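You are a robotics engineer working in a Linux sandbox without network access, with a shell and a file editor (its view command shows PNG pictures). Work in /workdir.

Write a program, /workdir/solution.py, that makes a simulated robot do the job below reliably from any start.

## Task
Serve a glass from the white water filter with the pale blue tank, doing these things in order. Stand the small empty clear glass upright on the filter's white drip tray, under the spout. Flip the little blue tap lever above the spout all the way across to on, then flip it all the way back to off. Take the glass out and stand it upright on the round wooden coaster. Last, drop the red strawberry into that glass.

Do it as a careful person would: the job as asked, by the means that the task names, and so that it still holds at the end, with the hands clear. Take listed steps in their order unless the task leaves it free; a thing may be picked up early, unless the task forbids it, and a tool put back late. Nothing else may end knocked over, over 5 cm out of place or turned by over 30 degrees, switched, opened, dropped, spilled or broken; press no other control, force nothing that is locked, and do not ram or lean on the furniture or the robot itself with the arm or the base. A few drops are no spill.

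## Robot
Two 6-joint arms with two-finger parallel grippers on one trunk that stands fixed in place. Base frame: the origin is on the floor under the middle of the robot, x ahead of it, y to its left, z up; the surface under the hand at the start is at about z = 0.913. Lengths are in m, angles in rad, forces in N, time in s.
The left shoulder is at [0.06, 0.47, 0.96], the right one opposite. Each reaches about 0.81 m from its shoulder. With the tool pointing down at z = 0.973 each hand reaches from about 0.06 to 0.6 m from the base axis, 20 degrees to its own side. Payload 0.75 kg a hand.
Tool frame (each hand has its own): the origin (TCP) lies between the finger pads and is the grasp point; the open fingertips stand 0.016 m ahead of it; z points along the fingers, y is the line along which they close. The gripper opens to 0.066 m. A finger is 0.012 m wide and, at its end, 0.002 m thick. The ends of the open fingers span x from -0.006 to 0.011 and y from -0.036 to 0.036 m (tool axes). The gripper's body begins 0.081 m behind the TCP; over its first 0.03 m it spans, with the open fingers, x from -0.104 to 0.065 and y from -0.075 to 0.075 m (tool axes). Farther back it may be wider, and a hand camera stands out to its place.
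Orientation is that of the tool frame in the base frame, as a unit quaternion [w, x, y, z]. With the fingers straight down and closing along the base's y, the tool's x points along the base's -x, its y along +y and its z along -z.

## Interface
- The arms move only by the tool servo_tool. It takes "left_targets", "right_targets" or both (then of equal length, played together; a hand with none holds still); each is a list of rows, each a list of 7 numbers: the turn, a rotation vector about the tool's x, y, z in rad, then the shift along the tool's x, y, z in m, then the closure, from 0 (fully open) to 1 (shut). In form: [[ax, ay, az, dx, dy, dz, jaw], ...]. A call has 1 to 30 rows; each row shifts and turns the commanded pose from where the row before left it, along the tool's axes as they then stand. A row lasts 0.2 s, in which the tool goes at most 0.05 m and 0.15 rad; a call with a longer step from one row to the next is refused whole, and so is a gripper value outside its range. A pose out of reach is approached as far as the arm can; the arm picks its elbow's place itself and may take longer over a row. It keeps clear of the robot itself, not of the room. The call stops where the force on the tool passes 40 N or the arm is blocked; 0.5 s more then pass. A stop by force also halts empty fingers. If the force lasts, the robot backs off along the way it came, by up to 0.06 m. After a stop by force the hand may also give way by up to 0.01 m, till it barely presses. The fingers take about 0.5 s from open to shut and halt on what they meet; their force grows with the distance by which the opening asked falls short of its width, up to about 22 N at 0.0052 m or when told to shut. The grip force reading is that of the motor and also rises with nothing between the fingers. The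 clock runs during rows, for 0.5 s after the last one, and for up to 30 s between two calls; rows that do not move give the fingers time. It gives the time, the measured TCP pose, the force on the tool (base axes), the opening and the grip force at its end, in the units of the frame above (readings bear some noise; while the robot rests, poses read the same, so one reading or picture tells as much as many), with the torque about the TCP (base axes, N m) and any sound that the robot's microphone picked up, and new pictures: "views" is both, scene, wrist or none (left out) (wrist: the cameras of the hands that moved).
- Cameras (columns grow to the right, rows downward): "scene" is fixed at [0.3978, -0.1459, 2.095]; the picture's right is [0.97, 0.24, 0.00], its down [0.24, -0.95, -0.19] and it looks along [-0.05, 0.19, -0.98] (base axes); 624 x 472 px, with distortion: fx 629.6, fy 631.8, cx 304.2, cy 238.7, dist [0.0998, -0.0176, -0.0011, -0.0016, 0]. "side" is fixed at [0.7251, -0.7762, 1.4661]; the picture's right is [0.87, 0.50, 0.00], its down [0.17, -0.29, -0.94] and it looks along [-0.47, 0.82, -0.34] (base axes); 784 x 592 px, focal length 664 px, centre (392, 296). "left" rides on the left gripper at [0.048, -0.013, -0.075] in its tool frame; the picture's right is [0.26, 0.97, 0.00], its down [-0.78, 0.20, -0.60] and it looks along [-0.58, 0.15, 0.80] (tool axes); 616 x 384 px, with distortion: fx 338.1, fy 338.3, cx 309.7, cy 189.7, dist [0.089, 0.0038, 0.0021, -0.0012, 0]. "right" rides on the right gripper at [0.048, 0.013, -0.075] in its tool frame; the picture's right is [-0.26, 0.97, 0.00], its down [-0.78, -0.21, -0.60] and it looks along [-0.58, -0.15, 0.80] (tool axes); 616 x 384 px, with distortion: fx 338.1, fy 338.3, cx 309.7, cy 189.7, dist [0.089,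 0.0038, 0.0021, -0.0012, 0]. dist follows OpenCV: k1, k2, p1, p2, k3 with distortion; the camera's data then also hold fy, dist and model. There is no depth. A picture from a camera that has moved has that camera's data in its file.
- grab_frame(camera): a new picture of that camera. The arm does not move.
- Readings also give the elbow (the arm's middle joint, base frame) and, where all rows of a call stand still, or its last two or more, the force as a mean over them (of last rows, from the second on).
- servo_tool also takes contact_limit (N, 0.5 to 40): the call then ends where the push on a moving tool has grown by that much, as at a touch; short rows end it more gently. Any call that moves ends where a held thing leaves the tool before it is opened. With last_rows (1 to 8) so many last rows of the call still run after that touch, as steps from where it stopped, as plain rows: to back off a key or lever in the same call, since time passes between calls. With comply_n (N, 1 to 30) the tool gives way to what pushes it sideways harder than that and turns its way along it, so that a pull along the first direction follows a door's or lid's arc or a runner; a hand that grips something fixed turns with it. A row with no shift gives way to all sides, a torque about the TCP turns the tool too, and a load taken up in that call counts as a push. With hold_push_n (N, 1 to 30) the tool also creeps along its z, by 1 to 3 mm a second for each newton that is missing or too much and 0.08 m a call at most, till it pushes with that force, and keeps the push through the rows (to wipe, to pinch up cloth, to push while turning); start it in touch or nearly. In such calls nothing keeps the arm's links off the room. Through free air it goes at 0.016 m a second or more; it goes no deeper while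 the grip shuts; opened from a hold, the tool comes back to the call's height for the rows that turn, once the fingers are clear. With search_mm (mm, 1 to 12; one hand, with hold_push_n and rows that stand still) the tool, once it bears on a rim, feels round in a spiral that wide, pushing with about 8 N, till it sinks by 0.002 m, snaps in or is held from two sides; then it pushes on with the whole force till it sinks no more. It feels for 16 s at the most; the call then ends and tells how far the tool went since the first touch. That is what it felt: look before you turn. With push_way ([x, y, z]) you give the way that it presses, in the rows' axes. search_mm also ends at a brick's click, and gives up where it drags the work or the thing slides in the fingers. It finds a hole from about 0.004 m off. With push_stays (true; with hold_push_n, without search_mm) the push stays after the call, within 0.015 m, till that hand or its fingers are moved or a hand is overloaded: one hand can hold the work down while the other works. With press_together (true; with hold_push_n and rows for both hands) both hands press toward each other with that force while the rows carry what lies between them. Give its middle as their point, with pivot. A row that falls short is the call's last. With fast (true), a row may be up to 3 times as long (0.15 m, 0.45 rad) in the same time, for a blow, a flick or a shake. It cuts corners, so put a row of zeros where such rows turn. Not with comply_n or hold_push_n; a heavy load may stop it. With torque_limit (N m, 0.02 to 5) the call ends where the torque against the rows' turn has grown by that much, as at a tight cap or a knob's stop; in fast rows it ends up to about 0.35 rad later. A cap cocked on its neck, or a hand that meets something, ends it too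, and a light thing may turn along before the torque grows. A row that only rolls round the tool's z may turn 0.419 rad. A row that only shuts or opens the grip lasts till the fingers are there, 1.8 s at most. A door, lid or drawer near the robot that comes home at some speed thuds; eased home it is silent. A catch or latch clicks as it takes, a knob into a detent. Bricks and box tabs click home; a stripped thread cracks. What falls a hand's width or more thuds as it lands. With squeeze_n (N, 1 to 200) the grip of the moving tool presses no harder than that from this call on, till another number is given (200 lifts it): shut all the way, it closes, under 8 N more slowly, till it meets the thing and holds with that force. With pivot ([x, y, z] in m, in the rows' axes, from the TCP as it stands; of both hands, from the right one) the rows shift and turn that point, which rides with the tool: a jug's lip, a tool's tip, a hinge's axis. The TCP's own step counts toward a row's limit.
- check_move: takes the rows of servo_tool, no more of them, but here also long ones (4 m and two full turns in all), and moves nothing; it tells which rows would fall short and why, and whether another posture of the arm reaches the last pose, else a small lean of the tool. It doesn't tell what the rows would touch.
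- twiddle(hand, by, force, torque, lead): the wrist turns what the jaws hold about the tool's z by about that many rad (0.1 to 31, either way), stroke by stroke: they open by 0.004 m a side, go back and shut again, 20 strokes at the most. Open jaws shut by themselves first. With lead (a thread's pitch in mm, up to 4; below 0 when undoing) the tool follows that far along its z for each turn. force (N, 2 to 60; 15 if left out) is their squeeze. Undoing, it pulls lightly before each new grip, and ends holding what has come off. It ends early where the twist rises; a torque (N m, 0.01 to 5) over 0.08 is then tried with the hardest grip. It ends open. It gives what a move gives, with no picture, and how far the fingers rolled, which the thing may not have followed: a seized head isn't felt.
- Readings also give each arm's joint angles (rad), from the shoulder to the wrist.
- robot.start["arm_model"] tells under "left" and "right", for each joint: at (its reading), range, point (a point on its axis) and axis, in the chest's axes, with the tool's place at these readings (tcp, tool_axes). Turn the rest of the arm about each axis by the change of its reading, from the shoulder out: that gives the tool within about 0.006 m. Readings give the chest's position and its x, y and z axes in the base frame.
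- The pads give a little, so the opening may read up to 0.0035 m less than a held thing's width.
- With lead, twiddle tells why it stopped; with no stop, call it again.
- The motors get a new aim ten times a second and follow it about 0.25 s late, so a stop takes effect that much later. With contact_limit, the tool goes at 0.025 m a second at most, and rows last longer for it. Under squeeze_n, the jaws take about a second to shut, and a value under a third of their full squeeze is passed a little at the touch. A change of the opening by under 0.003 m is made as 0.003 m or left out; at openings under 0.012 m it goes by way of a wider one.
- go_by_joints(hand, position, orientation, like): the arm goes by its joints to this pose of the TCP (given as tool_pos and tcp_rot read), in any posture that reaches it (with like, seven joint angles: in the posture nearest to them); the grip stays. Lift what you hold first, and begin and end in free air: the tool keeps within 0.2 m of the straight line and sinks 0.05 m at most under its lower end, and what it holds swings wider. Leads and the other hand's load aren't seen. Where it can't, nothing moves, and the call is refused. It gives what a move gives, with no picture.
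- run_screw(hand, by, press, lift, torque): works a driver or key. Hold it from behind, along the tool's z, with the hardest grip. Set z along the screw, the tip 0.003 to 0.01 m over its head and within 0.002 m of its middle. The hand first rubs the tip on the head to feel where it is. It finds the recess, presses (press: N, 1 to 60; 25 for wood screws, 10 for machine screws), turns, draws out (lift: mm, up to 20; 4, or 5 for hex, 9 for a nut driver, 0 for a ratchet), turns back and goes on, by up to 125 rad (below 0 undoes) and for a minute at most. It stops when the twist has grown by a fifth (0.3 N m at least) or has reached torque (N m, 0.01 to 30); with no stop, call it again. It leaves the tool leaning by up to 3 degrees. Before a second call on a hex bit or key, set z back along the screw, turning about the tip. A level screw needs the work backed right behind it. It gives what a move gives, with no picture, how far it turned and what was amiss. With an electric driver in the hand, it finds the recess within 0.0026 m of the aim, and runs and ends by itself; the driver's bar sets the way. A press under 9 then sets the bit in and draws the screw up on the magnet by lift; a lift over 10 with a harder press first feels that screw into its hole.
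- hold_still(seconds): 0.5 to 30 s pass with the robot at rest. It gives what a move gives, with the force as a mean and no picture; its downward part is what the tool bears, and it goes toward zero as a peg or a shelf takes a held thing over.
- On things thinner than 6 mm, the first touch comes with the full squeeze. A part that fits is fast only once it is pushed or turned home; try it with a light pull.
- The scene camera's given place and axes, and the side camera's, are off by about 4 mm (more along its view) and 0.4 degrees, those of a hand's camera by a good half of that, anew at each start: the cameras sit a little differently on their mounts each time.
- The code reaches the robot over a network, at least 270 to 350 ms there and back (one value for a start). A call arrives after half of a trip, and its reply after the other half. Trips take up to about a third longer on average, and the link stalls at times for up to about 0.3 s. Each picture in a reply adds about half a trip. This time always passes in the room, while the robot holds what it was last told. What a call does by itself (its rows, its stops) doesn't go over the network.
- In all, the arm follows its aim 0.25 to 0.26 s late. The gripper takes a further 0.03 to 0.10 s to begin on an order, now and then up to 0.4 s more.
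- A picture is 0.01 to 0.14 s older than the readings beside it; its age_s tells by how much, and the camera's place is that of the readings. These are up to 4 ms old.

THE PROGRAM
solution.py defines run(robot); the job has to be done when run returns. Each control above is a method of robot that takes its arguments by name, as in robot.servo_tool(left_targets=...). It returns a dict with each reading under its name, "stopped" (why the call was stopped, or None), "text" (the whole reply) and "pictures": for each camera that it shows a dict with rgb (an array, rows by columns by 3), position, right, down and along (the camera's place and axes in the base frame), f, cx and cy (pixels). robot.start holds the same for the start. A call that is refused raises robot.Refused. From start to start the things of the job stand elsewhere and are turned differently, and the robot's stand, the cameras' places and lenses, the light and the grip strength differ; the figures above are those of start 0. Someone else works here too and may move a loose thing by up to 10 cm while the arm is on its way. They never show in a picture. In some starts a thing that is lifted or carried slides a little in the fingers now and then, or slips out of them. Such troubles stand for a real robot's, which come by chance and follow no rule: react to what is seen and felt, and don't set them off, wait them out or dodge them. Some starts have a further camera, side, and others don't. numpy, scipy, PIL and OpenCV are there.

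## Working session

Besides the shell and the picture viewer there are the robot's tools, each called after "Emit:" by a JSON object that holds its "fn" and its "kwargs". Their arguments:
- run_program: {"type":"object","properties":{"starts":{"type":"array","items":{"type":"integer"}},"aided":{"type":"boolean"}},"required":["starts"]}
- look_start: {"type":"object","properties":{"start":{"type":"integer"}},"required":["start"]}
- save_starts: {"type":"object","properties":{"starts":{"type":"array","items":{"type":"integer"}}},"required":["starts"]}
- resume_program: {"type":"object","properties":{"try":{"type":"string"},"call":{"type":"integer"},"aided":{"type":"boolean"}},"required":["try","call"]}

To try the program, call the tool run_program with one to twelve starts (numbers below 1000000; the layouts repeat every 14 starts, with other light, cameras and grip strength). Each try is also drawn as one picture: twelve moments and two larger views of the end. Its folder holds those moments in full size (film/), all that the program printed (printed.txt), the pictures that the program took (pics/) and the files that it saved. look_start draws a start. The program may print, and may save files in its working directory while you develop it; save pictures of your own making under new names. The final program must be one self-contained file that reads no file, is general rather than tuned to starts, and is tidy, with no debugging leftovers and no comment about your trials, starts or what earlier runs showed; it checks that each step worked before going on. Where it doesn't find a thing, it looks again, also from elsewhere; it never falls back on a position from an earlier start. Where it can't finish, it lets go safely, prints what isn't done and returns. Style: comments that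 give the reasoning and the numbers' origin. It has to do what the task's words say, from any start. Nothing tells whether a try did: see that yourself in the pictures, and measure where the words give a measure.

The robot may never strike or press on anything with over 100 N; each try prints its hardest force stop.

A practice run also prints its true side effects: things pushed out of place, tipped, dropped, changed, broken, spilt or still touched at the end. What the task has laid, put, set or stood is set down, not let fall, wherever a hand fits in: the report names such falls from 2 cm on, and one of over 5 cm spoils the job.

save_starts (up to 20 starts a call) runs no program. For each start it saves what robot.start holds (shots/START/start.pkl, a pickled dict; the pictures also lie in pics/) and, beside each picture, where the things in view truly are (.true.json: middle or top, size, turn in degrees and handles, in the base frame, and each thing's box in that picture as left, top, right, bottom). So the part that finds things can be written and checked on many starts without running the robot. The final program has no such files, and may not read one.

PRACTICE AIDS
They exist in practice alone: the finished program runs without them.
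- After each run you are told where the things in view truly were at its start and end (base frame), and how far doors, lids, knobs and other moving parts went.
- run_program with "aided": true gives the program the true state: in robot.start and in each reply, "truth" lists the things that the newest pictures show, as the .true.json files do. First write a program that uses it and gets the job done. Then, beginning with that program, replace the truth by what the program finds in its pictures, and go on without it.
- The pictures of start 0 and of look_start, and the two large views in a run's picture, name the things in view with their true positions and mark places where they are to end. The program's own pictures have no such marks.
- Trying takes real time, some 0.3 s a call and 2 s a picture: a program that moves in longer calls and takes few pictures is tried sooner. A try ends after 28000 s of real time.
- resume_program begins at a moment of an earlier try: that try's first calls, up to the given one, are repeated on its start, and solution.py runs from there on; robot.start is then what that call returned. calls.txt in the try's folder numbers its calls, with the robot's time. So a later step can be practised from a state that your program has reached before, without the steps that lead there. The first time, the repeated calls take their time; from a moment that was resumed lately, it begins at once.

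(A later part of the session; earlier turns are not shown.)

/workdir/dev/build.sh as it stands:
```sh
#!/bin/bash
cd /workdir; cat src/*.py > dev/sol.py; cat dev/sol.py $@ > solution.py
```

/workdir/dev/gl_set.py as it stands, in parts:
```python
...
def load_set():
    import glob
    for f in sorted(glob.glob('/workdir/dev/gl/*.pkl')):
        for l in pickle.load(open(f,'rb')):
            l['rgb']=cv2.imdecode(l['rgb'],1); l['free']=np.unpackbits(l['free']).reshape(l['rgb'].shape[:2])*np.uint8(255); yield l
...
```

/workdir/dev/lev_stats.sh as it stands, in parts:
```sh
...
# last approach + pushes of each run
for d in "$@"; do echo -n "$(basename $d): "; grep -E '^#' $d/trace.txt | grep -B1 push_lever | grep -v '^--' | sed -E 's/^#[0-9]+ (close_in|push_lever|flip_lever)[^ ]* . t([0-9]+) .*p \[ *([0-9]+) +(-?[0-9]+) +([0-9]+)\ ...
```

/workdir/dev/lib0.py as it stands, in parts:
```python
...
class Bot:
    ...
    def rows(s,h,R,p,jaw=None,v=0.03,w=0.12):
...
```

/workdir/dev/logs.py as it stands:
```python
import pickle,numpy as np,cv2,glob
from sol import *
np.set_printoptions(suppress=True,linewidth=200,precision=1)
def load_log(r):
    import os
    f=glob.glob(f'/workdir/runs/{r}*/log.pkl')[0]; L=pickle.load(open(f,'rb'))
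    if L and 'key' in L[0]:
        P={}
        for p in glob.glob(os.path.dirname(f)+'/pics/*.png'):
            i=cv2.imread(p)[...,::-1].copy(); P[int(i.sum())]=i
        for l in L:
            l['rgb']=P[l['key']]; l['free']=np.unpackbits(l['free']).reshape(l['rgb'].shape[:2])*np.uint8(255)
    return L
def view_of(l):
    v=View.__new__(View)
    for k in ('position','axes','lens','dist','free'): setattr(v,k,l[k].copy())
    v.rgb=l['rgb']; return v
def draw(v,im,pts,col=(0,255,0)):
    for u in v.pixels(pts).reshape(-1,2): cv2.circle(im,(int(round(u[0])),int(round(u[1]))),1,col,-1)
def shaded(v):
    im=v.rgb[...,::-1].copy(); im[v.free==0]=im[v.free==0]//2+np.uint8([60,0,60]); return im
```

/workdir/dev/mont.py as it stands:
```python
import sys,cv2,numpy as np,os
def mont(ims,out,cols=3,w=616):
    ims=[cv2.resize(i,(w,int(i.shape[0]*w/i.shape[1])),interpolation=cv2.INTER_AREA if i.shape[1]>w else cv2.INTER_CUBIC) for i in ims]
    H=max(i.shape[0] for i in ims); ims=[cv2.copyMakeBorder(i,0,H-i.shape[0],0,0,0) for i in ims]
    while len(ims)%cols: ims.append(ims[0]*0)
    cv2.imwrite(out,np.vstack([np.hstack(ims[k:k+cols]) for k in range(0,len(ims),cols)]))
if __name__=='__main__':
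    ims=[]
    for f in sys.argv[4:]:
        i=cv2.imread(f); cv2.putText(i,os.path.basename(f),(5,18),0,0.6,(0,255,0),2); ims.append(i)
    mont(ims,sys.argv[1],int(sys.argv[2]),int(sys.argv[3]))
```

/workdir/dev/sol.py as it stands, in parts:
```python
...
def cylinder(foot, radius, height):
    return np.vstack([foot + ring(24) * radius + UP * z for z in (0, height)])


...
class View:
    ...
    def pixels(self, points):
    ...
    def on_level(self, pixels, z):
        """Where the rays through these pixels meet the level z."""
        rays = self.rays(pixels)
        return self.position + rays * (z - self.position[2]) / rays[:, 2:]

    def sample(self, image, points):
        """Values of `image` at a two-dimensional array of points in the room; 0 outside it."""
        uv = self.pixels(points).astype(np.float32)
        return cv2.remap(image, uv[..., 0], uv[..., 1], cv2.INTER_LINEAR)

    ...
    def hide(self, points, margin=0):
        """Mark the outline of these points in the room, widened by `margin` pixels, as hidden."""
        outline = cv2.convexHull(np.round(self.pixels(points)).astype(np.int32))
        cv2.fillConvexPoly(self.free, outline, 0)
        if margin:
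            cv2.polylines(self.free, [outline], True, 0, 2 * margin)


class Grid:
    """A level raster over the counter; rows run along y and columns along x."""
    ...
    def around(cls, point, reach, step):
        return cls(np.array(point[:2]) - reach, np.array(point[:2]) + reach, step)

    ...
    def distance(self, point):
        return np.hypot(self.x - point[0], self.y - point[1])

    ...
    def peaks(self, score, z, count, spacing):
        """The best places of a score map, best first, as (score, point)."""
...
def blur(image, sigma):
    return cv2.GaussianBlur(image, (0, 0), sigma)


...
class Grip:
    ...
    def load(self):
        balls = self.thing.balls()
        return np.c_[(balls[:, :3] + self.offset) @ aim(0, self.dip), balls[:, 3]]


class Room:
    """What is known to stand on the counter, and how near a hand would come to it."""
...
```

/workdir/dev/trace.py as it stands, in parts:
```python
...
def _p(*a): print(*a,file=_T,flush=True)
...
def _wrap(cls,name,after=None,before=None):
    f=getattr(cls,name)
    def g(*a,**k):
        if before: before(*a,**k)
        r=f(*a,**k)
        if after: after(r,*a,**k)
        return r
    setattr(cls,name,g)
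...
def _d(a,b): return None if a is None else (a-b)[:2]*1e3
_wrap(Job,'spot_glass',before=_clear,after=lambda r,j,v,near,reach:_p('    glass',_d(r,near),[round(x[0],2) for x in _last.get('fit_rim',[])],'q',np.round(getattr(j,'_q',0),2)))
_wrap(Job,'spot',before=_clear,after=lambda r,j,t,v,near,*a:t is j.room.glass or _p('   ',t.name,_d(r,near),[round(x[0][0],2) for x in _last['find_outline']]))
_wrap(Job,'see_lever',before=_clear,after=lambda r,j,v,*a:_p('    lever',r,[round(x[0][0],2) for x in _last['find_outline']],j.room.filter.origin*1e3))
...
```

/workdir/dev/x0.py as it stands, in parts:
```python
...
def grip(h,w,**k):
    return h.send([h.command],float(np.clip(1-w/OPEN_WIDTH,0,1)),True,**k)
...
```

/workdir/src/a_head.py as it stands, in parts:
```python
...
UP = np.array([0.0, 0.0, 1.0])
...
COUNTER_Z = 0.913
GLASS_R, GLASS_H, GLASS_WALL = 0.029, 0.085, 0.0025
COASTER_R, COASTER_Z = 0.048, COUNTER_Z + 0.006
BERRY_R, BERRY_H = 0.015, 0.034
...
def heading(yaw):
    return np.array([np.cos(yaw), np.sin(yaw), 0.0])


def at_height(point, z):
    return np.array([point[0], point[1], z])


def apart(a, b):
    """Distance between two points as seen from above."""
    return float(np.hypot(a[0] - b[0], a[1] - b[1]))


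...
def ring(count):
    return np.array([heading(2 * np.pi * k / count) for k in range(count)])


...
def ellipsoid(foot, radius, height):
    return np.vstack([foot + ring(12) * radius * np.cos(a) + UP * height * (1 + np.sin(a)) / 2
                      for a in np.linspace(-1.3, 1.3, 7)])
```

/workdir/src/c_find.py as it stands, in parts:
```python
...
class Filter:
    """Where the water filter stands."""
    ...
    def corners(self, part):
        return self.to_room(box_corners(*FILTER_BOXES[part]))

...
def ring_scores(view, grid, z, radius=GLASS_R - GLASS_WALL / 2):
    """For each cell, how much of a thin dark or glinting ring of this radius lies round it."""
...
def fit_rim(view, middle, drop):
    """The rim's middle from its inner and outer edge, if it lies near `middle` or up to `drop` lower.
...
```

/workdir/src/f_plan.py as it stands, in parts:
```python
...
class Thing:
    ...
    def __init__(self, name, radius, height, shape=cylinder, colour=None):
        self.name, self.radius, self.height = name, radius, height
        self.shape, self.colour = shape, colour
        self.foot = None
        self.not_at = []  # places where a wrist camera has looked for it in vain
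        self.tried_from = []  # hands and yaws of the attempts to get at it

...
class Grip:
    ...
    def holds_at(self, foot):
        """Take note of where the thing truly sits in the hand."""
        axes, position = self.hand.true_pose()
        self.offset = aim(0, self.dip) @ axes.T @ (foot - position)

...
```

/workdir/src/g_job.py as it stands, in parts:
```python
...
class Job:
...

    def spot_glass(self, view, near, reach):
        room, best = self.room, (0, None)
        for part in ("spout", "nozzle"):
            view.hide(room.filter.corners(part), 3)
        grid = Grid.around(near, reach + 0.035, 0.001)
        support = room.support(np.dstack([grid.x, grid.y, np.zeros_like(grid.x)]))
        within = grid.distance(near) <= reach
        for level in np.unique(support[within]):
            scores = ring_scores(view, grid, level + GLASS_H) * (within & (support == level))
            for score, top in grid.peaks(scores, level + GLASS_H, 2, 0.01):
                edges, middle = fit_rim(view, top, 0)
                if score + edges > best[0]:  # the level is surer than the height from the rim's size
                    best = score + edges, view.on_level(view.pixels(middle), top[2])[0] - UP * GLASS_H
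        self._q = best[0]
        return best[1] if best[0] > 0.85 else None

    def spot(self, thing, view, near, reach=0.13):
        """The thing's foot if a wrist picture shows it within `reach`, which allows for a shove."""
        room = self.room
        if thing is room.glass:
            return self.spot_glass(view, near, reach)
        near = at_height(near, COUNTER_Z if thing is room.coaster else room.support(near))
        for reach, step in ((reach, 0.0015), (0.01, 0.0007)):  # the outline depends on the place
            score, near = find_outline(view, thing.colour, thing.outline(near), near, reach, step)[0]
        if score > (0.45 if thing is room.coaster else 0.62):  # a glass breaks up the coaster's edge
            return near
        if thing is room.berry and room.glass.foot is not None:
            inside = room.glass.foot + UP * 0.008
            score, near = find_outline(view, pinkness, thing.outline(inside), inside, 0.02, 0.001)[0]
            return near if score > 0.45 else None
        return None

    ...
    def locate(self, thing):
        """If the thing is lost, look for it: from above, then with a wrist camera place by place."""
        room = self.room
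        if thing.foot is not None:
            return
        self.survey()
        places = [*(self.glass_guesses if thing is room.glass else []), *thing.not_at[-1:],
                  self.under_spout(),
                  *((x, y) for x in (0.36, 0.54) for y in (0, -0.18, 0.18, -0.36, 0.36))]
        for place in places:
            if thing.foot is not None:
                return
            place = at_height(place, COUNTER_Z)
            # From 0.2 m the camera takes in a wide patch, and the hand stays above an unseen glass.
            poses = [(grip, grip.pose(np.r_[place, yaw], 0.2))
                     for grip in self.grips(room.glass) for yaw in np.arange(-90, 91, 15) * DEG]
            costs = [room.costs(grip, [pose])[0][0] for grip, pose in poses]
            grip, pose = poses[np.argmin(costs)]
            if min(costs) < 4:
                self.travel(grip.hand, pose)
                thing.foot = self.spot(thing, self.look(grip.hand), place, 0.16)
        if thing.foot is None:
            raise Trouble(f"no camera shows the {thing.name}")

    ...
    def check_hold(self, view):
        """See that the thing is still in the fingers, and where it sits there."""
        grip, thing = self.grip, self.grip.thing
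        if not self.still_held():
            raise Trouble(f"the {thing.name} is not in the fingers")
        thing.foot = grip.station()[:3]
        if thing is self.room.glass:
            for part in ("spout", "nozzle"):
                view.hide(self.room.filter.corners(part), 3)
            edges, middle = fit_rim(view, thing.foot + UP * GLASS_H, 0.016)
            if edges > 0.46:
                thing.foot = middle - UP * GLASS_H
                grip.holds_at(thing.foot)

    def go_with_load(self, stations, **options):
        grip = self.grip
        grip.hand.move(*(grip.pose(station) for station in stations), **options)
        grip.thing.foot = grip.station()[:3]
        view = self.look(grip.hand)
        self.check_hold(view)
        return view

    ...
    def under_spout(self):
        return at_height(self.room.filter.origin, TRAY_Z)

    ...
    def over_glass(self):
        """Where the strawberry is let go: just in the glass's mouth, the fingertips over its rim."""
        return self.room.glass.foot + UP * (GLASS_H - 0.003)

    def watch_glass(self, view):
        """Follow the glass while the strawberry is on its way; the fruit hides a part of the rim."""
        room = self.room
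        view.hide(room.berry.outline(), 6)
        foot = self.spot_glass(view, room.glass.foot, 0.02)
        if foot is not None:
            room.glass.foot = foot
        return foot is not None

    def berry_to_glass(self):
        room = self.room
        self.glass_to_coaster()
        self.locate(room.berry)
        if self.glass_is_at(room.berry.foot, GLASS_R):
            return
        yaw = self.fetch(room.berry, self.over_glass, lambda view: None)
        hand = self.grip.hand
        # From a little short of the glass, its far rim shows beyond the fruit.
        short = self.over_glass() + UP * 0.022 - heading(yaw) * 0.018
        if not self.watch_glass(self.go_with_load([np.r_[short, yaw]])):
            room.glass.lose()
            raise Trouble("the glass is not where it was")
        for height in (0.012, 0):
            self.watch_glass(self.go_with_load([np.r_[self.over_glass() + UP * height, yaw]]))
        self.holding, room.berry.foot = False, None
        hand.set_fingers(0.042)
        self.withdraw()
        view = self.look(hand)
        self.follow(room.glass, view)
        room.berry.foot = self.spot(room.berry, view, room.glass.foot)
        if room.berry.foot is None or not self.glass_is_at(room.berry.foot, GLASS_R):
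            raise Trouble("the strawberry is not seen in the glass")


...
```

View /workdir/pics/a.png

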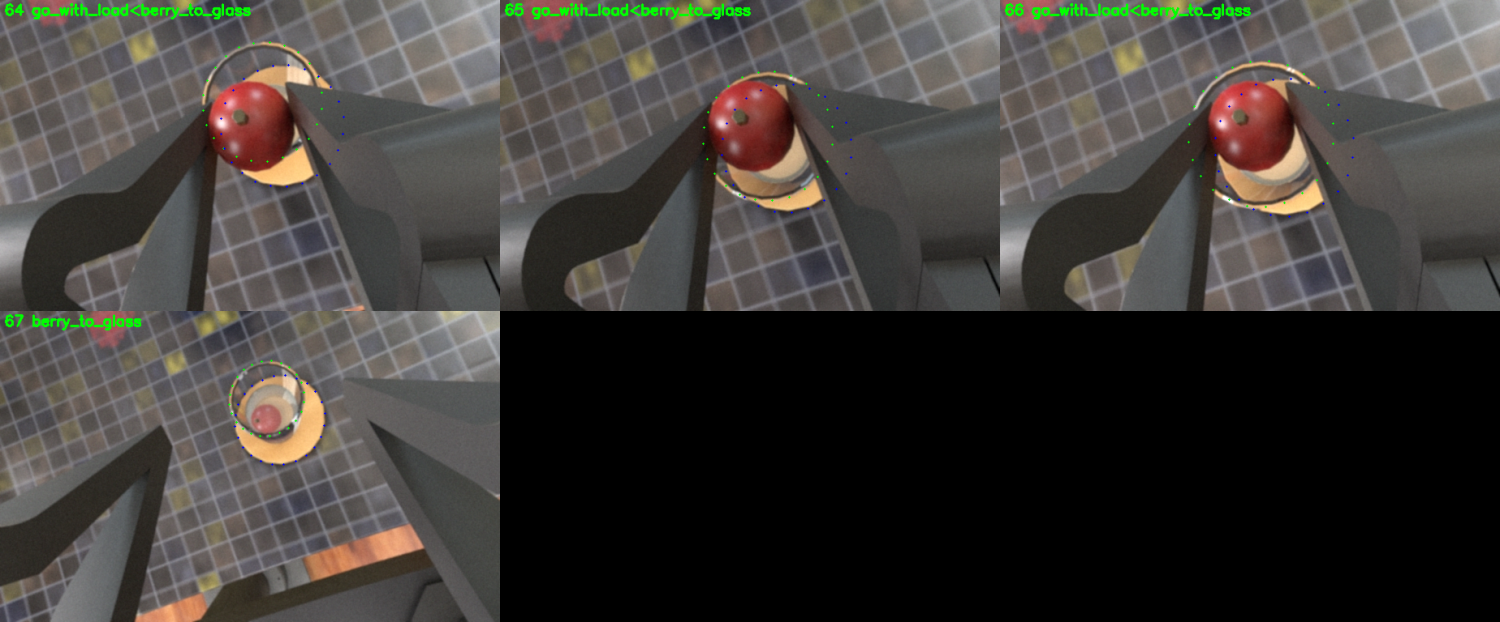

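```bash
cd /workdir; python3 - <<'E'
import re
p='src/c_find.py'; s=open(p).read()
s+='''

def flanks(view, foot):
    """From 0 to 1: how much edges in the picture run along the two sides of a glass on `foot`."""
    grey = blur(np.log(np.float32(view.rgb).mean(2) + 10), 1.0)
    slope = np.dstack([cv2.Sobel(grey, -1, 1, 0), cv2.Sobel(grey, -1, 0, 1)]) / 8
    slope *= (view.free > 250)[..., None]
    bearing = np.arctan2(*(foot - view.position)[1::-1])
    grazing = np.pi / 2 + np.arcsin(GLASS_R / max(apart(foot, view.position), GLASS_R))
    scores = []
    for out in (heading(bearing - grazing), heading(bearing + grazing)):
        line = foot + np.linspace(out * GLASS_BASE_R + UP * 0.008, out * GLASS_R + UP * (GLASS_H - 0.012), 20)
        way = np.diff(view.pixels(line[[0, -1]]), axis=0)[0]
        way /= np.linalg.norm(way) + 1e-9
        found = view.sample(slope, line - out * np.linspace(-0.001, 0.003, 5)[:, None, None])
        along, across = (found @ way) ** 2, (found @ (way[1], -way[0])) ** 2
        scores.append(((across - along) / (across + along + 0.012 ** 2)).mean(1).max())
    return float(np.mean(np.maximum(scores, 0)))
'''
open(p,'w').write(s)
p='src/a_head.py'; s=open(p).read()
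s=s.replace("GLASS_R, GLASS_H, GLASS_WALL = 0.029, 0.085, 0.0025","GLASS_R, GLASS_BASE_R, GLASS_H, GLASS_WALL = 0.029, 0.024, 0.085, 0.0025")
open(p,'w').write(s)
p='src/g_job.py'; s=open(p).read()
a=s.index("    def spot_glass("); b=s.index("    def spot(self")
s=s[:a]+'''    def glass_sightings(self, view, near, reach):
        """What looks most like the glass within `reach` and right at `near`, as (score, foot)."""
        room = self.room
        for part in ("spout", "nozzle"):
            view.hide(room.filter.corners(part), 3)
        grid = Grid.around(near, reach + 0.035, 0.001)
        support = room.support(np.dstack([grid.x, grid.y, np.zeros_like(grid.x)]))
        within = grid.distance(near) <= reach
        for level in np.unique(support[within]):
            z = level + GLASS_H
            rings = ring_scores(view, grid, z) * (within & (support == level))
            tops = [top for _, top in grid.peaks(rings, z, 2, 0.01)]
            if level == room.support(near):
                tops.append(at_height(near, z))
            for top in tops:
                edges, middle = fit_rim(view, top, 0)
                top = view.on_level(view.pixels(middle), z)[0]  # the level is surer than the rim's size
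                ring_score = rings[grid.distance(top) < 0.002].max(initial=0)
                yield (2 * ring_score + 3 * edges + flanks(view, top - UP * GLASS_H)) / 6, top - UP * GLASS_H

    def spot_glass(self, view, near, reach):
        """Where the glass was seen before, it need not show as well as it must to be found anew."""
        known = self.room.glass.seen_at
        score, foot = max(((score + 0.12 * (known is not None and apart(foot, known) < 0.006), foot)
                           for score, foot in self.glass_sightings(view, near, reach)), key=lambda s: s[0])
        return foot if score > 0.5 else None

'''+s[b:]
open(p,'w').write(s)
E
dev/build.sh dev/trace.py; cd dev; cat > t_gl6.py <<'E'
from gl_set import *
import time
class J(Job):
    def __init__(s,l):
        s.room=r=Room(); r.filter=Filter(*l['filter'][0][:2],l['filter'][1]); r.coaster.foot=l['coaster']
rng=np.random.default_rng(1); rows=[]; t0=time.time()
for i,l in enumerate(load_set()):
    if i%2!=int(sys.argv[1]): continue
    v=view_of(l); j=J(l); f=l['foot']; berry=l['holding']
    if berry and 'carry' in l['tag']: continue
    if berry: v.hide(ellipsoid(l['berry'],BERRY_R,BERRY_H),6)
    kind=2 if berry else 1 if 'lever' in l['tag'] else 0
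    near=f+np.r_[rng.normal(size=2)*.0015,0]
    for sc,p in j.glass_sightings(v,near,.02 if berry else .13): rows.append((i,kind,0,sc,apart(p,f),apart(p,near),l['run'],l['k']))
    # an empty place that is well in view
    for _ in range(30):
        near=f+heading(rng.uniform(0,7))*rng.uniform(.015,.03 if berry else .1)
        if berry or (v.sample(v.free,(at_height(near,f[2]+GLASS_H)+ring(12)*GLASS_R)[None])>0).mean()>.6:
            for sc,p in j.glass_sightings(v,near,.004): rows.append((i,kind,1,sc,apart(p,f),apart(p,near),l['run'],l['k']))
            break
pickle.dump(rows,open(f'glq{sys.argv[1]}.pkl','wb')); print(time.time()-t0)
E
export OMP_NUM_THREADS=1; (python3 t_gl6.py 0 & python3 t_gl6.py 1; wait)
cat > t_gl7.py <<'E'
import pickle,numpy as np
np.set_printoptions(suppress=True,precision=2,linewidth=200)
R=pickle.load(open('glq0.pkl','rb'))+pickle.load(open('glq1.pkl','rb')); A=np.array([r[:6] for r in R],float)
for kind in range(3):
    m=A[:,1]==kind; ids=np.unique(A[m,0])
    g=lambda sel:np.array([A[sel&(A[:,0]==i),3].max(initial=0) for i in ids])
    t=g((A[:,2]==0)&(A[:,4]<.006)); f=g((A[:,2]==0)&(A[:,4]>.008)); e=g((A[:,2]==1)&(A[:,4]>.008))
    print(kind,len(ids),'true',np.percentile(t,[0,1,2,5,50]),'false',np.percentile(f,[50,95,99,100]),'empty',np.percentile(e,[50,90,95,99,100]),'margin',np.percentile(t-f,[0,1,5]))
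    print([(R[np.argmax(A[:,0]==i)][6:],round(a,2)) for a,i in sorted(zip(t,ids))[:6]])
E
python3 t_gl7.py
```

```text
232.98521256446838
236.13556265830994
0 409 true [0.   0.25 0.48 0.57 0.71] false [0.34 0.45 0.5  0.77] empty [0.21 0.28 0.31 0.34 0.37] margin [-0.66 -0.26  0.21]
[(('012_start1', 64), np.float64(0.0)), (('012_start5', 84), np.float64(0.0)), (('012_start6', 82), np.float64(0.0)), (('015_start12', 1), np.float64(0.0)), (('016_start103', 1), np.float64(0.24)), (('015_start12', 2), np.float64(0.39))]
1 203 true [0.   0.   0.   0.16 0.62] false [0.41 0.52 0.54 0.58] empty [0.19 0.33 0.36 0.43 0.44] margin [-0.58 -0.54 -0.15]
[(('015_start10', 27), np.float64(0.0)), (('015_start10', 28), np.float64(0.0)), (('015_start10', 29), np.float64(0.0)), (('015_start7', 17), np.float64(0.0)), (('015_start7', 18), np.float64(0.0)), (('015_start7', 19), np.float64(0.0))]
2 55 true [0.25 0.26 0.26 0.28 0.44] false [0.24 0.29 0.31 0.31] empty [0.17 0.23 0.26 0.29 0.29] margin [-0.06 -0.05  0.02]
[(('016_start10', 59), np.float64(0.25)), (('016_start104', 66), np.float64(0.26)), (('016_start101', 59), np.float64(0.27)), (('016_start103', 79), np.float64(0.29)), (('012_start2', 63), np.float64(0.29)), (('012_start5', 77), np.float64(0.3))]
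```

```bash
cd /workdir/dev; cat > t_gl8.py <<'E'
from gl_set import *
from mont import mont
R=pickle.load(open('glq0.pkl','rb'))+pickle.load(open('glq1.pkl','rb'))
want=[('012_start1',64),('015_start12',1),('016_start103',1),('015_start12',2),('015_start7',17),('012_start5',84)]
ims=[]
for l in load_set():
    if (l['run'],l['k']) in want:
        v=view_of(l); im=v.rgb[...,::-1].copy(); draw(v,im,cylinder(l['foot'],GLASS_R,GLASS_H)); cv2.putText(im,f"{l['run']} {l['k']} {l['tag'][:25]}",(5,18),0,.6,(0,255,0),2); ims.append(im)
        print(l['run'],l['k'],[(round(r[3],2),round(r[4]*1e3)) for r in R if r[6:]==(l['run'],l['k']) and r[2]==0])
mont(ims,'/workdir/pics/a.png',3,500)
E
python3 t_gl8.py
```

```text
012_start1 64 [(np.float32(0.46), 49), (np.float32(0.29), 91), (np.float32(0.36), 51), (np.float32(0.33), 51), (np.float32(0.0), 11)]
012_start5 84 [(np.float32(0.3), 100), (np.float32(0.29), 134), (np.float32(0.46), 52), (np.float32(0.4), 51), (np.float32(0.01), 11)]
015_start12 1 [(np.float32(0.66), 21), (np.float32(0.25), 41), (np.float32(0.28), 10)]
015_start12 2 [(np.float32(0.39), 1), (np.float32(0.2), 14), (np.float32(0.39), 1), (np.float32(0.0), 60), (np.float32(0.0), 60)]
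015_start7 17 [(np.float32(0.38), 81), (np.float32(0.29), 113), (np.float32(0.31), 80), (np.float32(0.44), 54), (np.float32(0.16), 9)]
016_start103 1 [(np.float32(0.77), 24), (np.float32(0.28), 81), (np.float32(0.24), 3), (np.float32(0.22), 123), (np.float32(0.18), 134)]
```

View /workdir/pics/a.png

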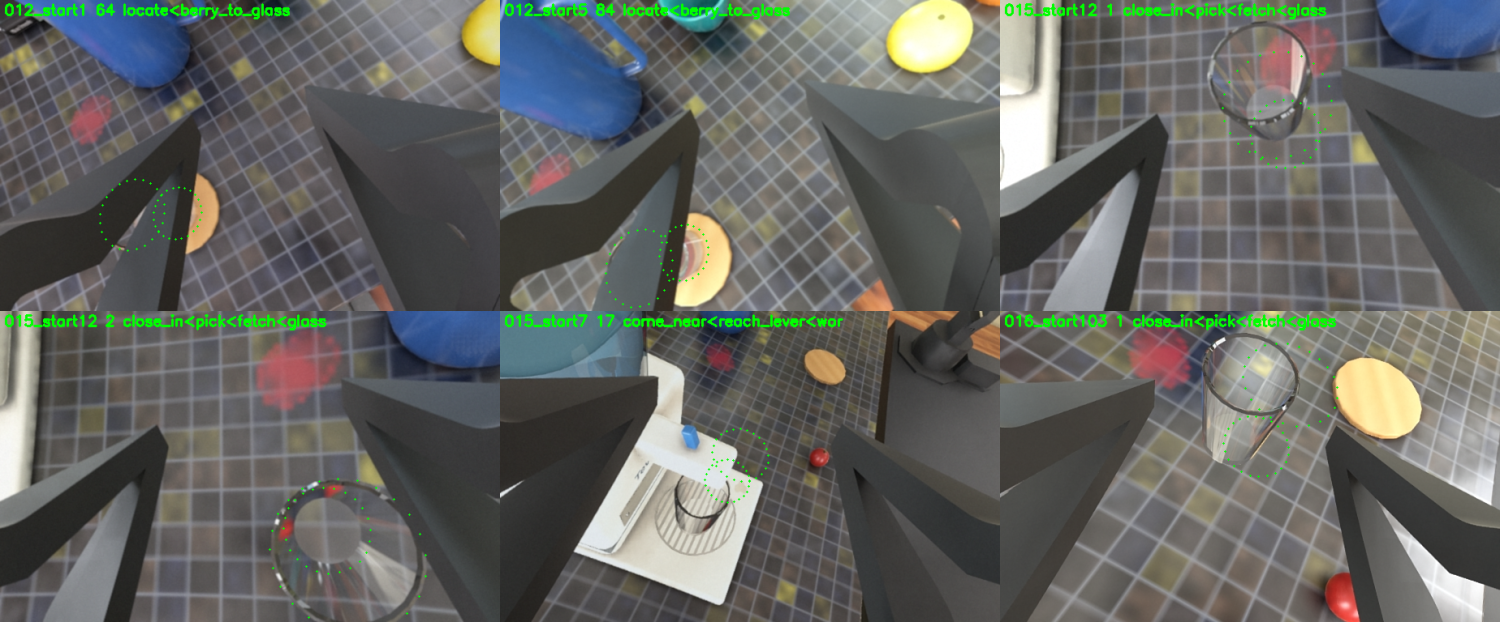

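```bash
cd /workdir; python3 - <<'E'
p='src/g_job.py'; s=open(p).read()
a=s.index("    def spot_glass("); b=s.index("    def spot(self")
s=s[:a]+'''    def spot_glass(self, view, near, reach, least=0.5):
        """The glass's foot, or None.  A glass in full view scores about 0.7, an empty place 0.2."""
        glass, sightings = self.room.glass, []
        for score, foot in self.glass_sightings(view, near, reach):
            # Where it was last seen, it need not show as well as it must to be found anew.
            known = glass.seen_at is not None and apart(foot, glass.seen_at) < 0.008
            sightings.append((score + 0.1 * known, foot))
        score, foot = max(sightings, key=lambda sighting: sighting[0])
        if score > least + 0.06:
            glass.seen_at = foot
        return foot if score > least else None

'''+s[b:]
s=s.replace('''        places = [*(self.glass_guesses if thing is room.glass else []), *thing.not_at[-1:],
                  self.under_spout(),
                  *((x, y) for x in (0.36, 0.54) for y in (0, -0.18, 0.18, -0.36, 0.36))]
''','''        places = [*([] if thing.seen_at is None else [thing.seen_at]),
                  *(self.glass_guesses if thing is room.glass else []), *thing.not_at[-1:],
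                  self.under_spout(),
                  *((x, y) for x in (0.36, 0.54) for y in (0, -0.18, 0.18, -0.36, 0.36))]
''')
s=s.replace('''                thing.foot = middle - UP * GLASS_H
                grip.holds_at(thing.foot)
''','''                thing.foot = middle - UP * GLASS_H
                grip.holds_at(thing.foot)
        thing.seen_at = thing.foot
''')
s=s.replace("foot = self.spot_glass(view, room.glass.foot, 0.02)","foot = self.spot_glass(view, room.glass.foot, 0.02, least=0.43)")
s=s.replace('''        for height in (0.012, 0):
            self.watch_glass(self.go_with_load([np.r_[self.over_glass() + UP * height, yaw]]))
''','''        self.go_with_load([np.r_[self.over_glass() + UP * height, yaw] for height in (0.012, 0)])
''')
open(p,'w').write(s)
p='src/f_plan.py'; s=open(p).read()
s=s.replace('''        self.foot = None
        self.not_at''','''        self.foot = None
        self.seen_at = None  # where it was last held or clearly seen from near
        self.not_at''')
open(p,'w').write(s)
p='dev/trace.py'; s=open(p).read()
a=s.index("_wrap(Job,'spot_glass'"); b=s.index("_wrap(Job,'spot',")
s=s[:a]+'''_gs=Job.glass_sightings
def _gs2(j,v,near,reach):
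    r=list(_gs(j,v,near,reach)); j._q=sorted(((round(float(q),2),round(apart(f,near)*1e3)) for q,f in r),reverse=True); j._q=[j._q[0]]+[x for x in j._q if abs(x[1]-j._q[0][1])>4][:1]; return r
Job.glass_sightings=_gs2
_wrap(Job,'spot_glass',after=lambda r,j,v,near,*a,**k:_p('    glass',_d(r,near),j._q))
'''+s[b:]
open(p,'w').write(s)
E
sed -i 's/push_lever/flip_lever/' dev/lev_stats.sh; cat dev/lev_stats.sh; dev/build.sh dev/trace.py; python3 -c "import solution"; rm -f trace.txt
```

```text
#!/bin/bash
# last approach + pushes of each run
for d in "$@"; do echo -n "$(basename $d): "; grep -E '^#' $d/trace.txt | grep -B1 flip_lever | grep -v '^--' | sed -E 's/^#[0-9]+ (close_in|push_lever|flip_lever)[^ ]* . t([0-9]+) .*p \[ *([0-9]+) +(-?[0-9]+) +([0-9]+)\].*miss (\[[^]]*\]) [0-9.]+ F([0-9]+) w[0-9.]+\/([0-9]+) (.*)/\1 t\2 z\5 \6 g\8 \9/; s/close_in/in/; s/push_lever/P/; s/ +/ /g; s/\[ /[/' | tr '\n' '|'; echo; done
```

Emit:
{"fn": "run_program", "kwargs": {"starts": [104,105,106,107,108,109,110,111], "aided": true}}

```text
start 104: the program ran to its end; ended at 295 s after 147 calls; force stops 2, the hardest at 40 N; side effects: none; picture: runs/022_start104/film.png
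truly, at the start (base frame, m): juice glass middle [0.465, -0.135, 0.956], turned 67.0 degrees; water filter stand top [0.5, 0.1, 0.929], turned -90.0 degrees; water filter tap middle [0.524, 0.1, 1.094], turned to -0.0 degrees (shut 0.0, open 38.0); coaster middle [0.349, -0.299, 0.916], turned -11.0 degrees; strawberry middle [0.389, -0.009, 0.93], turned 115.0 degrees; lemon half middle [0.4, -0.65, 0.931], turned -90.0 degrees; batter jug middle [0.59, 0.394, 0.973], turned -120.0 degrees; orange half middle [0.4, -0.75, 0.931], turned -90.0 degrees; water pitcher middle [0.614, -0.337, 0.998], turned -110.0 degrees; grounds cup middle [0.62, -0.5, 0.938], turned -90.0 degrees; teaspoon middle [0.608, -0.62, 0.918], turned -82.0 degrees
truly, at the end (base frame, m): juice glass middle [0.35, -0.301, 0.962], turned 128.0 degrees; water filter stand top [0.5, 0.1, 0.929], turned -90.0 degrees; water filter tap middle [0.524, 0.1, 1.094], turned to 0.1 degrees (shut 0.0, open 38.0); coaster middle [0.349, -0.299, 0.916], turned -12.0 degrees; strawberry middle [0.356, -0.295, 0.945], turned 110.0 degrees; lemon half middle [0.4, -0.65, 0.931], turned -90.0 degrees; batter jug middle [0.59, 0.394, 0.973], turned -120.0 degrees; orange half middle [0.4, -0.75, 0.931], turned -90.0 degrees; water pitcher middle [0.614, -0.337, 0.998], turned -110.0 degrees; grounds cup middle [0.62, -0.5, 0.938], turned -90.0 degrees; teaspoon middle [0.608, -0.62, 0.918], turned -82.0 degrees
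truly, parts that move: water filter tap turns from 0 (shut) to 38 (open) degrees: -0 at the start, -0 to 37.9 on the way, 0.1 at the end; waffle iron switch turns from 0 (shut) to 38 (open) degrees: 0 at the start, 0 to 0 on the way, 0 at the end; waffle iron lid turns from 0 (shut) to 100 (open) degrees: -0 at the start, -0 to -0 on the way, -0 at the end; citrus press lever turns from -75 (shut) to 0 (open) degrees: -75 at the start, -75 to -75 on the way, -75 at the end; soda maker head slides from 0 (shut) to 83 (open) mm: 0 at the start, 0 to 0 on the way, 0 at the end; soda maker button slides from 0 (shut) to 4 (open) mm: -0 at the start, -0 to -0 on the way, -0 at the end
Trying to stand the glass on the tray: stopped in row 3 (left hand): the force on the tool passed its limit at 40 N (the readings are from after the stop); the commanded pose is now the measured one.
Done.

start 105: the program ran to its end; ended at 214 s after 111 calls; force stops 0; side effects: none; picture: runs/022_start105/film.png
truly, at the start (base frame, m): juice glass middle [0.583, 0.149, 0.956], turned 49.0 degrees; water filter stand top [0.5, 0.3, 0.929], turned -90.0 degrees; water filter tap middle [0.524, 0.3, 1.094], turned to -0.0 degrees (shut 0.0, open 38.0); coaster middle [0.385, -0.112, 0.916], turned 146.0 degrees; strawberry middle [0.357, 0.132, 0.93], turned 130.0 degrees; lemon half middle [0.4, -0.45, 0.931], turned -90.0 degrees; orange half middle [0.4, -0.55, 0.931], turned -90.0 degrees; orange half middle [0.4, -0.65, 0.931], turned -90.0 degrees; filter tank middle [0.633, 0.3, 1.158], turned -90.0 degrees; batter jug middle [0.59, 0.594, 0.973], turned -120.0 degrees; mug middle [0.579, -0.643, 0.961], turned -130.0 degrees; water filter middle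 [0.57, 0.3, 0.998], turned -90.0 degrees; teaspoon middle [0.608, -0.42, 0.918], turned -82.0 degrees; coffee bean jar middle [0.67, -0.51, 0.973], turned -90.0 degrees; grounds cup middle [0.62, -0.3, 0.938], turned -90.0 degrees; waffle iron switch middle [0.684, 0.489, 0.935], turned to 0.0 degrees (shut 0.0, open 38.0)
truly, at the end (base frame, m): juice glass middle [0.386, -0.112, 0.962], turned 7.0 degrees; water filter stand top [0.5, 0.3, 0.929], turned -90.0 degrees; water filter tap middle [0.524, 0.3, 1.094], turned to -0.0 degrees (shut 0.0, open 38.0); coaster middle [0.385, -0.112, 0.916], turned 146.0 degrees; strawberry middle [0.387, -0.119, 0.945], turned 125.0 degrees; lemon half middle [0.4, -0.45, 0.931], turned -90.0 degrees; orange half middle [0.4, -0.55, 0.931], turned -90.0 degrees; orange half middle [0.4, -0.65, 0.931], turned -90.0 degrees; filter tank middle [0.633, 0.3, 1.158], turned -90.0 degrees; batter jug middle [0.59, 0.594, 0.973], turned -120.0 degrees; mug middle [0.579, -0.643, 0.961], turned -130.0 degrees; water filter middle [0.57, 0.3, 0.998], turned -90.0 degrees; teaspoon middle [0.608, -0.42, 0.918], turned -82.0 degrees; coffee bean jar middle [0.67, -0.51, 0.973], turned -90.0 degrees; grounds cup middle [0.62, -0.3, 0.938], turned -90.0 degrees
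truly, parts that move: water filter tap turns from 0 (shut) to 38 (open) degrees: -0 at the start, -0 to 37.9 on the way, -0 at the end; waffle iron switch turns from 0 (shut) to 38 (open) degrees: 0 at the start, 0 to 0 on the way, 0 at the end; citrus press lever turns from -75 (shut) to 0 (open) degrees: -75 at the start, -75 to -75 on the way, -75 at the end; soda maker head slides from 0 (shut) to 83 (open) mm: 0 at the start, 0 to 0 on the way, 0 at the end; waffle iron lid turns from 0 (shut) to 100 (open) degrees: -0 at the start, -0 to -0 on the way, -0 at the end
Done.

start 106: the program ran to its end; ended at 229 s after 118 calls; force stops 0; side effects: none; picture: runs/022_start106/film.png
truly, at the start (base frame, m): juice glass middle [0.449, -0.009, 0.956], turned 134.0 degrees; water filter stand top [0.5, 0.15, 0.929], turned -90.0 degrees; water filter tap middle [0.524, 0.15, 1.094], turned to -0.0 degrees (shut 0.0, open 38.0); coaster middle [0.327, -0.17, 0.916], turned 110.0 degrees; strawberry middle [0.323, -0.05, 0.93], turned 75.0 degrees; lemon half middle [0.4, -0.6, 0.931], turned -90.0 degrees; orange half middle [0.4, -0.7, 0.931], turned -90.0 degrees; batter jug middle [0.59, 0.444, 0.973], turned -120.0 degrees; grounds cup middle [0.62, -0.45, 0.938], turned -90.0 degrees; teaspoon middle [0.608, -0.57, 0.918], turned -82.0 degrees; water pitcher middle [0.614, -0.287, 0.998], turned -110.0 degrees; orange half middle [0.4, -0.8, 0.931], turned -90.0 degrees
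truly, at the end (base frame, m): juice glass middle [0.326, -0.173, 0.962], turned 143.0 degrees; water filter stand top [0.499, 0.15, 0.929], turned -90.0 degrees; water filter tap middle [0.523, 0.15, 1.094], turned to -0.0 degrees (shut 0.0, open 38.0); coaster middle [0.327, -0.17, 0.916], turned 110.0 degrees; strawberry middle [0.324, -0.165, 0.945], turned 80.0 degrees; lemon half middle [0.4, -0.6, 0.931], turned -90.0 degrees; orange half middle [0.4, -0.7, 0.931], turned -90.0 degrees; batter jug middle [0.59, 0.444, 0.973], turned -120.0 degrees; grounds cup middle [0.62, -0.45, 0.938], turned -90.0 degrees; teaspoon middle [0.608, -0.57, 0.918], turned -82.0 degrees; water pitcher middle [0.614, -0.287, 0.998], turned -110.0 degrees; orange half middle [0.4, -0.8, 0.931], turned -90.0 degrees
truly, parts that move: water filter tap turns from 0 (shut) to 38 (open) degrees: -0 at the start, -0 to 37.9 on the way, -0 at the end; waffle iron switch turns from 0 (shut) to 38 (open) degrees: 0 at the start, 0 to 0 on the way, 0 at the end; waffle iron lid turns from 0 (shut) to 100 (open) degrees: -0 at the start, -0 to -0 on the way, -0 at the end
Trying to stand the glass on the tray: the glass is not where it was.
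Done.

start 107: the program ran to its end; ended at 239 s after 122 calls; force stops 0; side effects: none; picture: runs/022_start107/film.png
truly, at the start (base frame, m): juice glass middle [0.577, -0.1, 0.956], turned -78.0 degrees; water filter stand top [0.5, 0.15, 0.929], turned -90.0 degrees; water filter tap middle [0.524, 0.15, 1.094], turned to -0.0 degrees (shut 0.0, open 38.0); coaster middle [0.352, -0.098, 0.916], turned -176.0 degrees; strawberry middle [0.321, 0.045, 0.93], turned -172.0 degrees; lemon half middle [0.4, -0.6, 0.931], turned -90.0 degrees; orange half middle [0.4, -0.7, 0.931], turned -90.0 degrees; batter jug middle [0.59, 0.444, 0.973], turned -120.0 degrees; grounds cup middle [0.62, -0.45, 0.938], turned -90.0 degrees; teaspoon middle [0.608, -0.57, 0.918], turned -82.0 degrees; water pitcher middle [0.614, -0.287, 0.998], turned -110.0 degrees; orange half middle [0.4, -0.8, 0.931], turned -90.0 degrees
truly, at the end (base frame, m): juice glass middle [0.354, -0.096, 0.962], turned -89.0 degrees; water filter stand top [0.499, 0.15, 0.929], turned -90.0 degrees; water filter tap middle [0.523, 0.15, 1.094], turned to 0.1 degrees (shut 0.0, open 38.0); coaster middle [0.352, -0.098, 0.916], turned -176.0 degrees; strawberry middle [0.354, -0.097, 0.945], turned -170.0 degrees; lemon half middle [0.4, -0.6, 0.931], turned -90.0 degrees; orange half middle [0.4, -0.7, 0.931], turned -90.0 degrees; batter jug middle [0.59, 0.444, 0.973], turned -120.0 degrees; grounds cup middle [0.62, -0.45, 0.938], turned -90.0 degrees; teaspoon middle [0.608, -0.57, 0.918], turned -82.0 degrees; water pitcher middle [0.614, -0.287, 0.998], turned -110.0 degrees; orange half middle [0.4, -0.8, 0.931], turned -90.0 degrees
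truly, parts that move: water filter tap turns from 0 (shut) to 38 (open) degrees: -0 at the start, -0 to 37.8 on the way, 0.1 at the end; soda maker head slides from 0 (shut) to 83 (open) mm: 0 at the start, 0 to 0 on the way, 0 at the end; waffle iron switch turns from 0 (shut) to 38 (open) degrees: 0 at the start, 0 to 0 on the way, 0 at the end; waffle iron lid turns from 0 (shut) to 100 (open) degrees: -0 at the start, -0 to -0 on the way, -0 at the end
Done.

start 108: the program ran to its end; ended at 193 s after 100 calls; force stops 0; side effects: none; picture: runs/022_start108/film.png
truly, at the start (base frame, m): juice glass middle [0.458, -0.045, 0.956], turned -61.0 degrees; water filter stand top [0.5, 0.1, 0.929], turned -90.0 degrees; water filter tap middle [0.524, 0.1, 1.094], turned to -0.0 degrees (shut 0.0, open 38.0); coaster middle [0.311, -0.151, 0.916], turned -133.0 degrees; strawberry middle [0.332, -0.041, 0.93], turned 137.0 degrees; lemon half middle [0.4, -0.65, 0.931], turned -90.0 degrees; batter jug middle [0.59, 0.394, 0.973], turned -120.0 degrees; orange half middle [0.4, -0.75, 0.931], turned -90.0 degrees; water pitcher middle [0.614, -0.337, 0.998], turned -110.0 degrees; grounds cup middle [0.62, -0.5, 0.938], turned -90.0 degrees; teaspoon middle [0.608, -0.62, 0.918], turned -82.0 degrees
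truly, at the end (base frame, m): juice glass middle [0.31, -0.148, 0.962], turned -51.0 degrees; water filter stand top [0.498, 0.094, 0.929], turned -89.0 degrees; water filter tap middle [0.522, 0.095, 1.094], turned to 0.1 degrees (shut 0.0, open 38.0); coaster middle [0.311, -0.151, 0.916], turned -133.0 degrees; strawberry middle [0.309, -0.155, 0.945], turned 146.0 degrees; lemon half middle [0.4, -0.65, 0.931], turned -90.0 degrees; batter jug middle [0.59, 0.394, 0.973], turned -120.0 degrees; orange half middle [0.4, -0.75, 0.931], turned -90.0 degrees; water pitcher middle [0.614, -0.337, 0.998], turned -110.0 degrees; grounds cup middle [0.62, -0.5, 0.938], turned -90.0 degrees; teaspoon middle [0.608, -0.62, 0.918], turned -82.0 degrees
truly, parts that move: water filter tap turns from 0 (shut) to 38 (open) degrees: -0 at the start, -0 to 38 on the way, 0.1 at the end; waffle iron switch turns from 0 (shut) to 38 (open) degrees: 0 at the start, 0 to 0 on the way, 0 at the end; waffle iron lid turns from 0 (shut) to 100 (open) degrees: -0 at the start, -0 to -0 on the way, -0 at the end
Done.

start 109: the program ran to its end; ended at 227 s after 115 calls; force stops 0; side effects: none; picture: runs/022_start109/film.png
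truly, at the start (base frame, m): juice glass middle [0.454, -0.113, 0.956], turned -3.0 degrees; water filter stand top [0.55, 0.1, 0.929], turned -90.0 degrees; water filter tap middle [0.574, 0.1, 1.094], turned to -0.0 degrees (shut 0.0, open 38.0); coaster middle [0.47, -0.23, 0.916], turned 164.0 degrees; strawberry middle [0.353, -0.134, 0.93], turned -42.0 degrees; lemon half middle [0.45, -0.65, 0.931], turned -90.0 degrees; orange half middle [0.45, -0.75, 0.931], turned -90.0 degrees; batter jug middle [0.64, 0.394, 0.973], turned -120.0 degrees; water pitcher middle [0.664, -0.337, 0.998], turned -110.0 degrees; grounds cup middle [0.67, -0.5, 0.938], turned -90.0 degrees
truly, at the end (base frame, m): juice glass middle [0.471, -0.23, 0.962], turned 18.0 degrees; water filter stand top [0.548, 0.098, 0.929], turned -89.0 degrees; water filter tap middle [0.571, 0.098, 1.094], turned to 0.4 degrees (shut 0.0, open 38.0); coaster middle [0.47, -0.23, 0.916], turned 164.0 degrees; strawberry middle [0.471, -0.235, 0.944], turned -37.0 degrees; lemon half middle [0.45, -0.65, 0.931], turned -90.0 degrees; orange half middle [0.45, -0.75, 0.931], turned -90.0 degrees; batter jug middle [0.64, 0.394, 0.973], turned -120.0 degrees; water pitcher middle [0.664, -0.337, 0.998], turned -110.0 degrees; grounds cup middle [0.67, -0.5, 0.938], turned -90.0 degrees
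truly, parts that move: water filter tap turns from 0 (shut) to 38 (open) degrees: -0 at the start, -0 to 38 on the way, 0.4 at the end; waffle iron switch turns from 0 (shut) to 38 (open) degrees: 0 at the start, 0 to 0 on the way, 0 at the end; waffle iron lid turns from 0 (shut) to 100 (open) degrees: -0 at the start, -0 to -0 on the way, -0 at the end; citrus press lever turns from -75 (shut) to 0 (open) degrees: -75 at the start, -75 to -74.9 on the way, -74.9 at the end
Done.

start 110: the program ran to its end; ended at 284 s after 141 calls; force stops 0; side effects: none; picture: runs/022_start110/film.png
truly, at the start (base frame, m): juice glass middle [0.595, -0.131, 0.956], turned -27.0 degrees; water filter stand top [0.55, 0.15, 0.929], turned -90.0 degrees; water filter tap middle [0.574, 0.15, 1.094], turned to -0.0 degrees (shut 0.0, open 38.0); coaster middle [0.374, -0.244, 0.916], turned -145.0 degrees; strawberry middle [0.414, -0.122, 0.93], turned -68.0 degrees; lemon half middle [0.45, -0.6, 0.931], turned -90.0 degrees; orange half middle [0.45, -0.7, 0.931], turned -90.0 degrees; batter jug middle [0.64, 0.444, 0.973], turned -120.0 degrees; grounds cup middle [0.67, -0.45, 0.938], turned -90.0 degrees; orange half middle [0.45, -0.8, 0.931], turned -90.0 degrees; teaspoon middle [0.658, -0.57, 0.918], turned -82.0 degrees; water pitcher middle [0.664, -0.287, 0.998], turned -110.0 degrees
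truly, at the end (base frame, m): juice glass middle [0.375, -0.247, 0.962], turned -19.0 degrees; water filter stand top [0.55, 0.15, 0.929], turned -90.0 degrees; water filter tap middle [0.574, 0.15, 1.094], turned to 0.1 degrees (shut 0.0, open 38.0); coaster middle [0.374, -0.244, 0.916], turned -146.0 degrees; strawberry middle [0.377, -0.246, 0.945], turned -69.0 degrees; lemon half middle [0.45, -0.6, 0.931], turned -90.0 degrees; orange half middle [0.45, -0.7, 0.931], turned -90.0 degrees; batter jug middle [0.64, 0.444, 0.973], turned -120.0 degrees; grounds cup middle [0.67, -0.45, 0.938], turned -90.0 degrees; orange half middle [0.45, -0.8, 0.931], turned -90.0 degrees; teaspoon middle [0.658, -0.57, 0.918], turned -82.0 degrees; water pitcher middle [0.664, -0.287, 0.998], turned -110.0 degrees
truly, parts that move: water filter tap turns from 0 (shut) to 38 (open) degrees: -0 at the start, -0 to 37.9 on the way, 0.1 at the end; soda maker head slides from 0 (shut) to 83 (open) mm: 0 at the start, 0 to 0 on the way, 0 at the end; soda maker button slides from 0 (shut) to 4 (open) mm: -0 at the start, -0 to -0 on the way, -0 at the end; waffle iron switch turns from 0 (shut) to 38 (open) degrees: 0 at the start, 0 to 0 on the way, 0 at the end; waffle iron lid turns from 0 (shut) to 100 (open) degrees: -0 at the start, -0 to -0 on the way, -0 at the end; citrus press lever turns from -75 (shut) to 0 (open) degrees: -75 at the start, -75 to -75 on the way, -75 at the end
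Done.

start 111: the program ran to its end; ended at 200 s after 95 calls; force stops 0; side effects: none; picture: runs/022_start111/film.png
truly, at the start (base frame, m): juice glass middle [0.337, -0.141, 0.956], turned -144.0 degrees; water filter stand top [0.5, 0.05, 0.929], turned -90.0 degrees; water filter tap middle [0.524, 0.05, 1.094], turned to -0.0 degrees (shut 0.0, open 38.0); coaster middle [0.311, -0.294, 0.916], turned -164.0 degrees; strawberry middle [0.326, -0.065, 0.93], turned -169.0 degrees; lemon half middle [0.4, -0.7, 0.931], turned -90.0 degrees; batter jug middle [0.59, 0.344, 0.973], turned -120.0 degrees; water pitcher middle [0.614, -0.387, 0.998], turned -110.0 degrees; grounds cup middle [0.62, -0.55, 0.938], turned -90.0 degrees; orange half middle [0.4, -0.8, 0.931], turned -90.0 degrees; teaspoon middle [0.608, -0.67, 0.918], turned -82.0 degrees
truly, at the end (base frame, m): juice glass middle [0.311, -0.292, 0.962], turned -135.0 degrees; water filter stand top [0.498, 0.052, 0.929], turned -90.0 degrees; water filter tap middle [0.522, 0.051, 1.094], turned to 0.3 degrees (shut 0.0, open 38.0); coaster middle [0.311, -0.294, 0.916], turned -164.0 degrees; strawberry middle [0.31, -0.292, 0.945], turned -168.0 degrees; lemon half middle [0.4, -0.7, 0.931], turned -90.0 degrees; batter jug middle [0.59, 0.344, 0.973], turned -120.0 degrees; water pitcher middle [0.614, -0.387, 0.998], turned -110.0 degrees; grounds cup middle [0.62, -0.55, 0.938], turned -90.0 degrees; orange half middle [0.4, -0.8, 0.931], turned -90.0 degrees; teaspoon middle [0.608, -0.67, 0.918], turned -82.0 degrees
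truly, parts that move: water filter tap turns from 0 (shut) to 38 (open) degrees: -0 at the start, -0 to 37.9 on the way, 0.3 at the end; waffle iron switch turns from 0 (shut) to 38 (open) degrees: 0 at the start, 0 to 0 on the way, 0 at the end; waffle iron lid turns from 0 (shut) to 100 (open) degrees: -0 at the start, -0 to -0 on the way, -0 at the end; tea drawer slides from 0 (shut) to 400 (open) mm: 0 at the start, 0 to 0 on the way, 0 at the end; citrus press lever turns from -75 (shut) to 0 (open) degrees: -75 at the start, -75 to -75 on the way, -75 at the end; soda maker head slides from 0 (shut) to 83 (open) mm: 0 at the start, 0 to 0 on the way, 0 at the end
Done.
```

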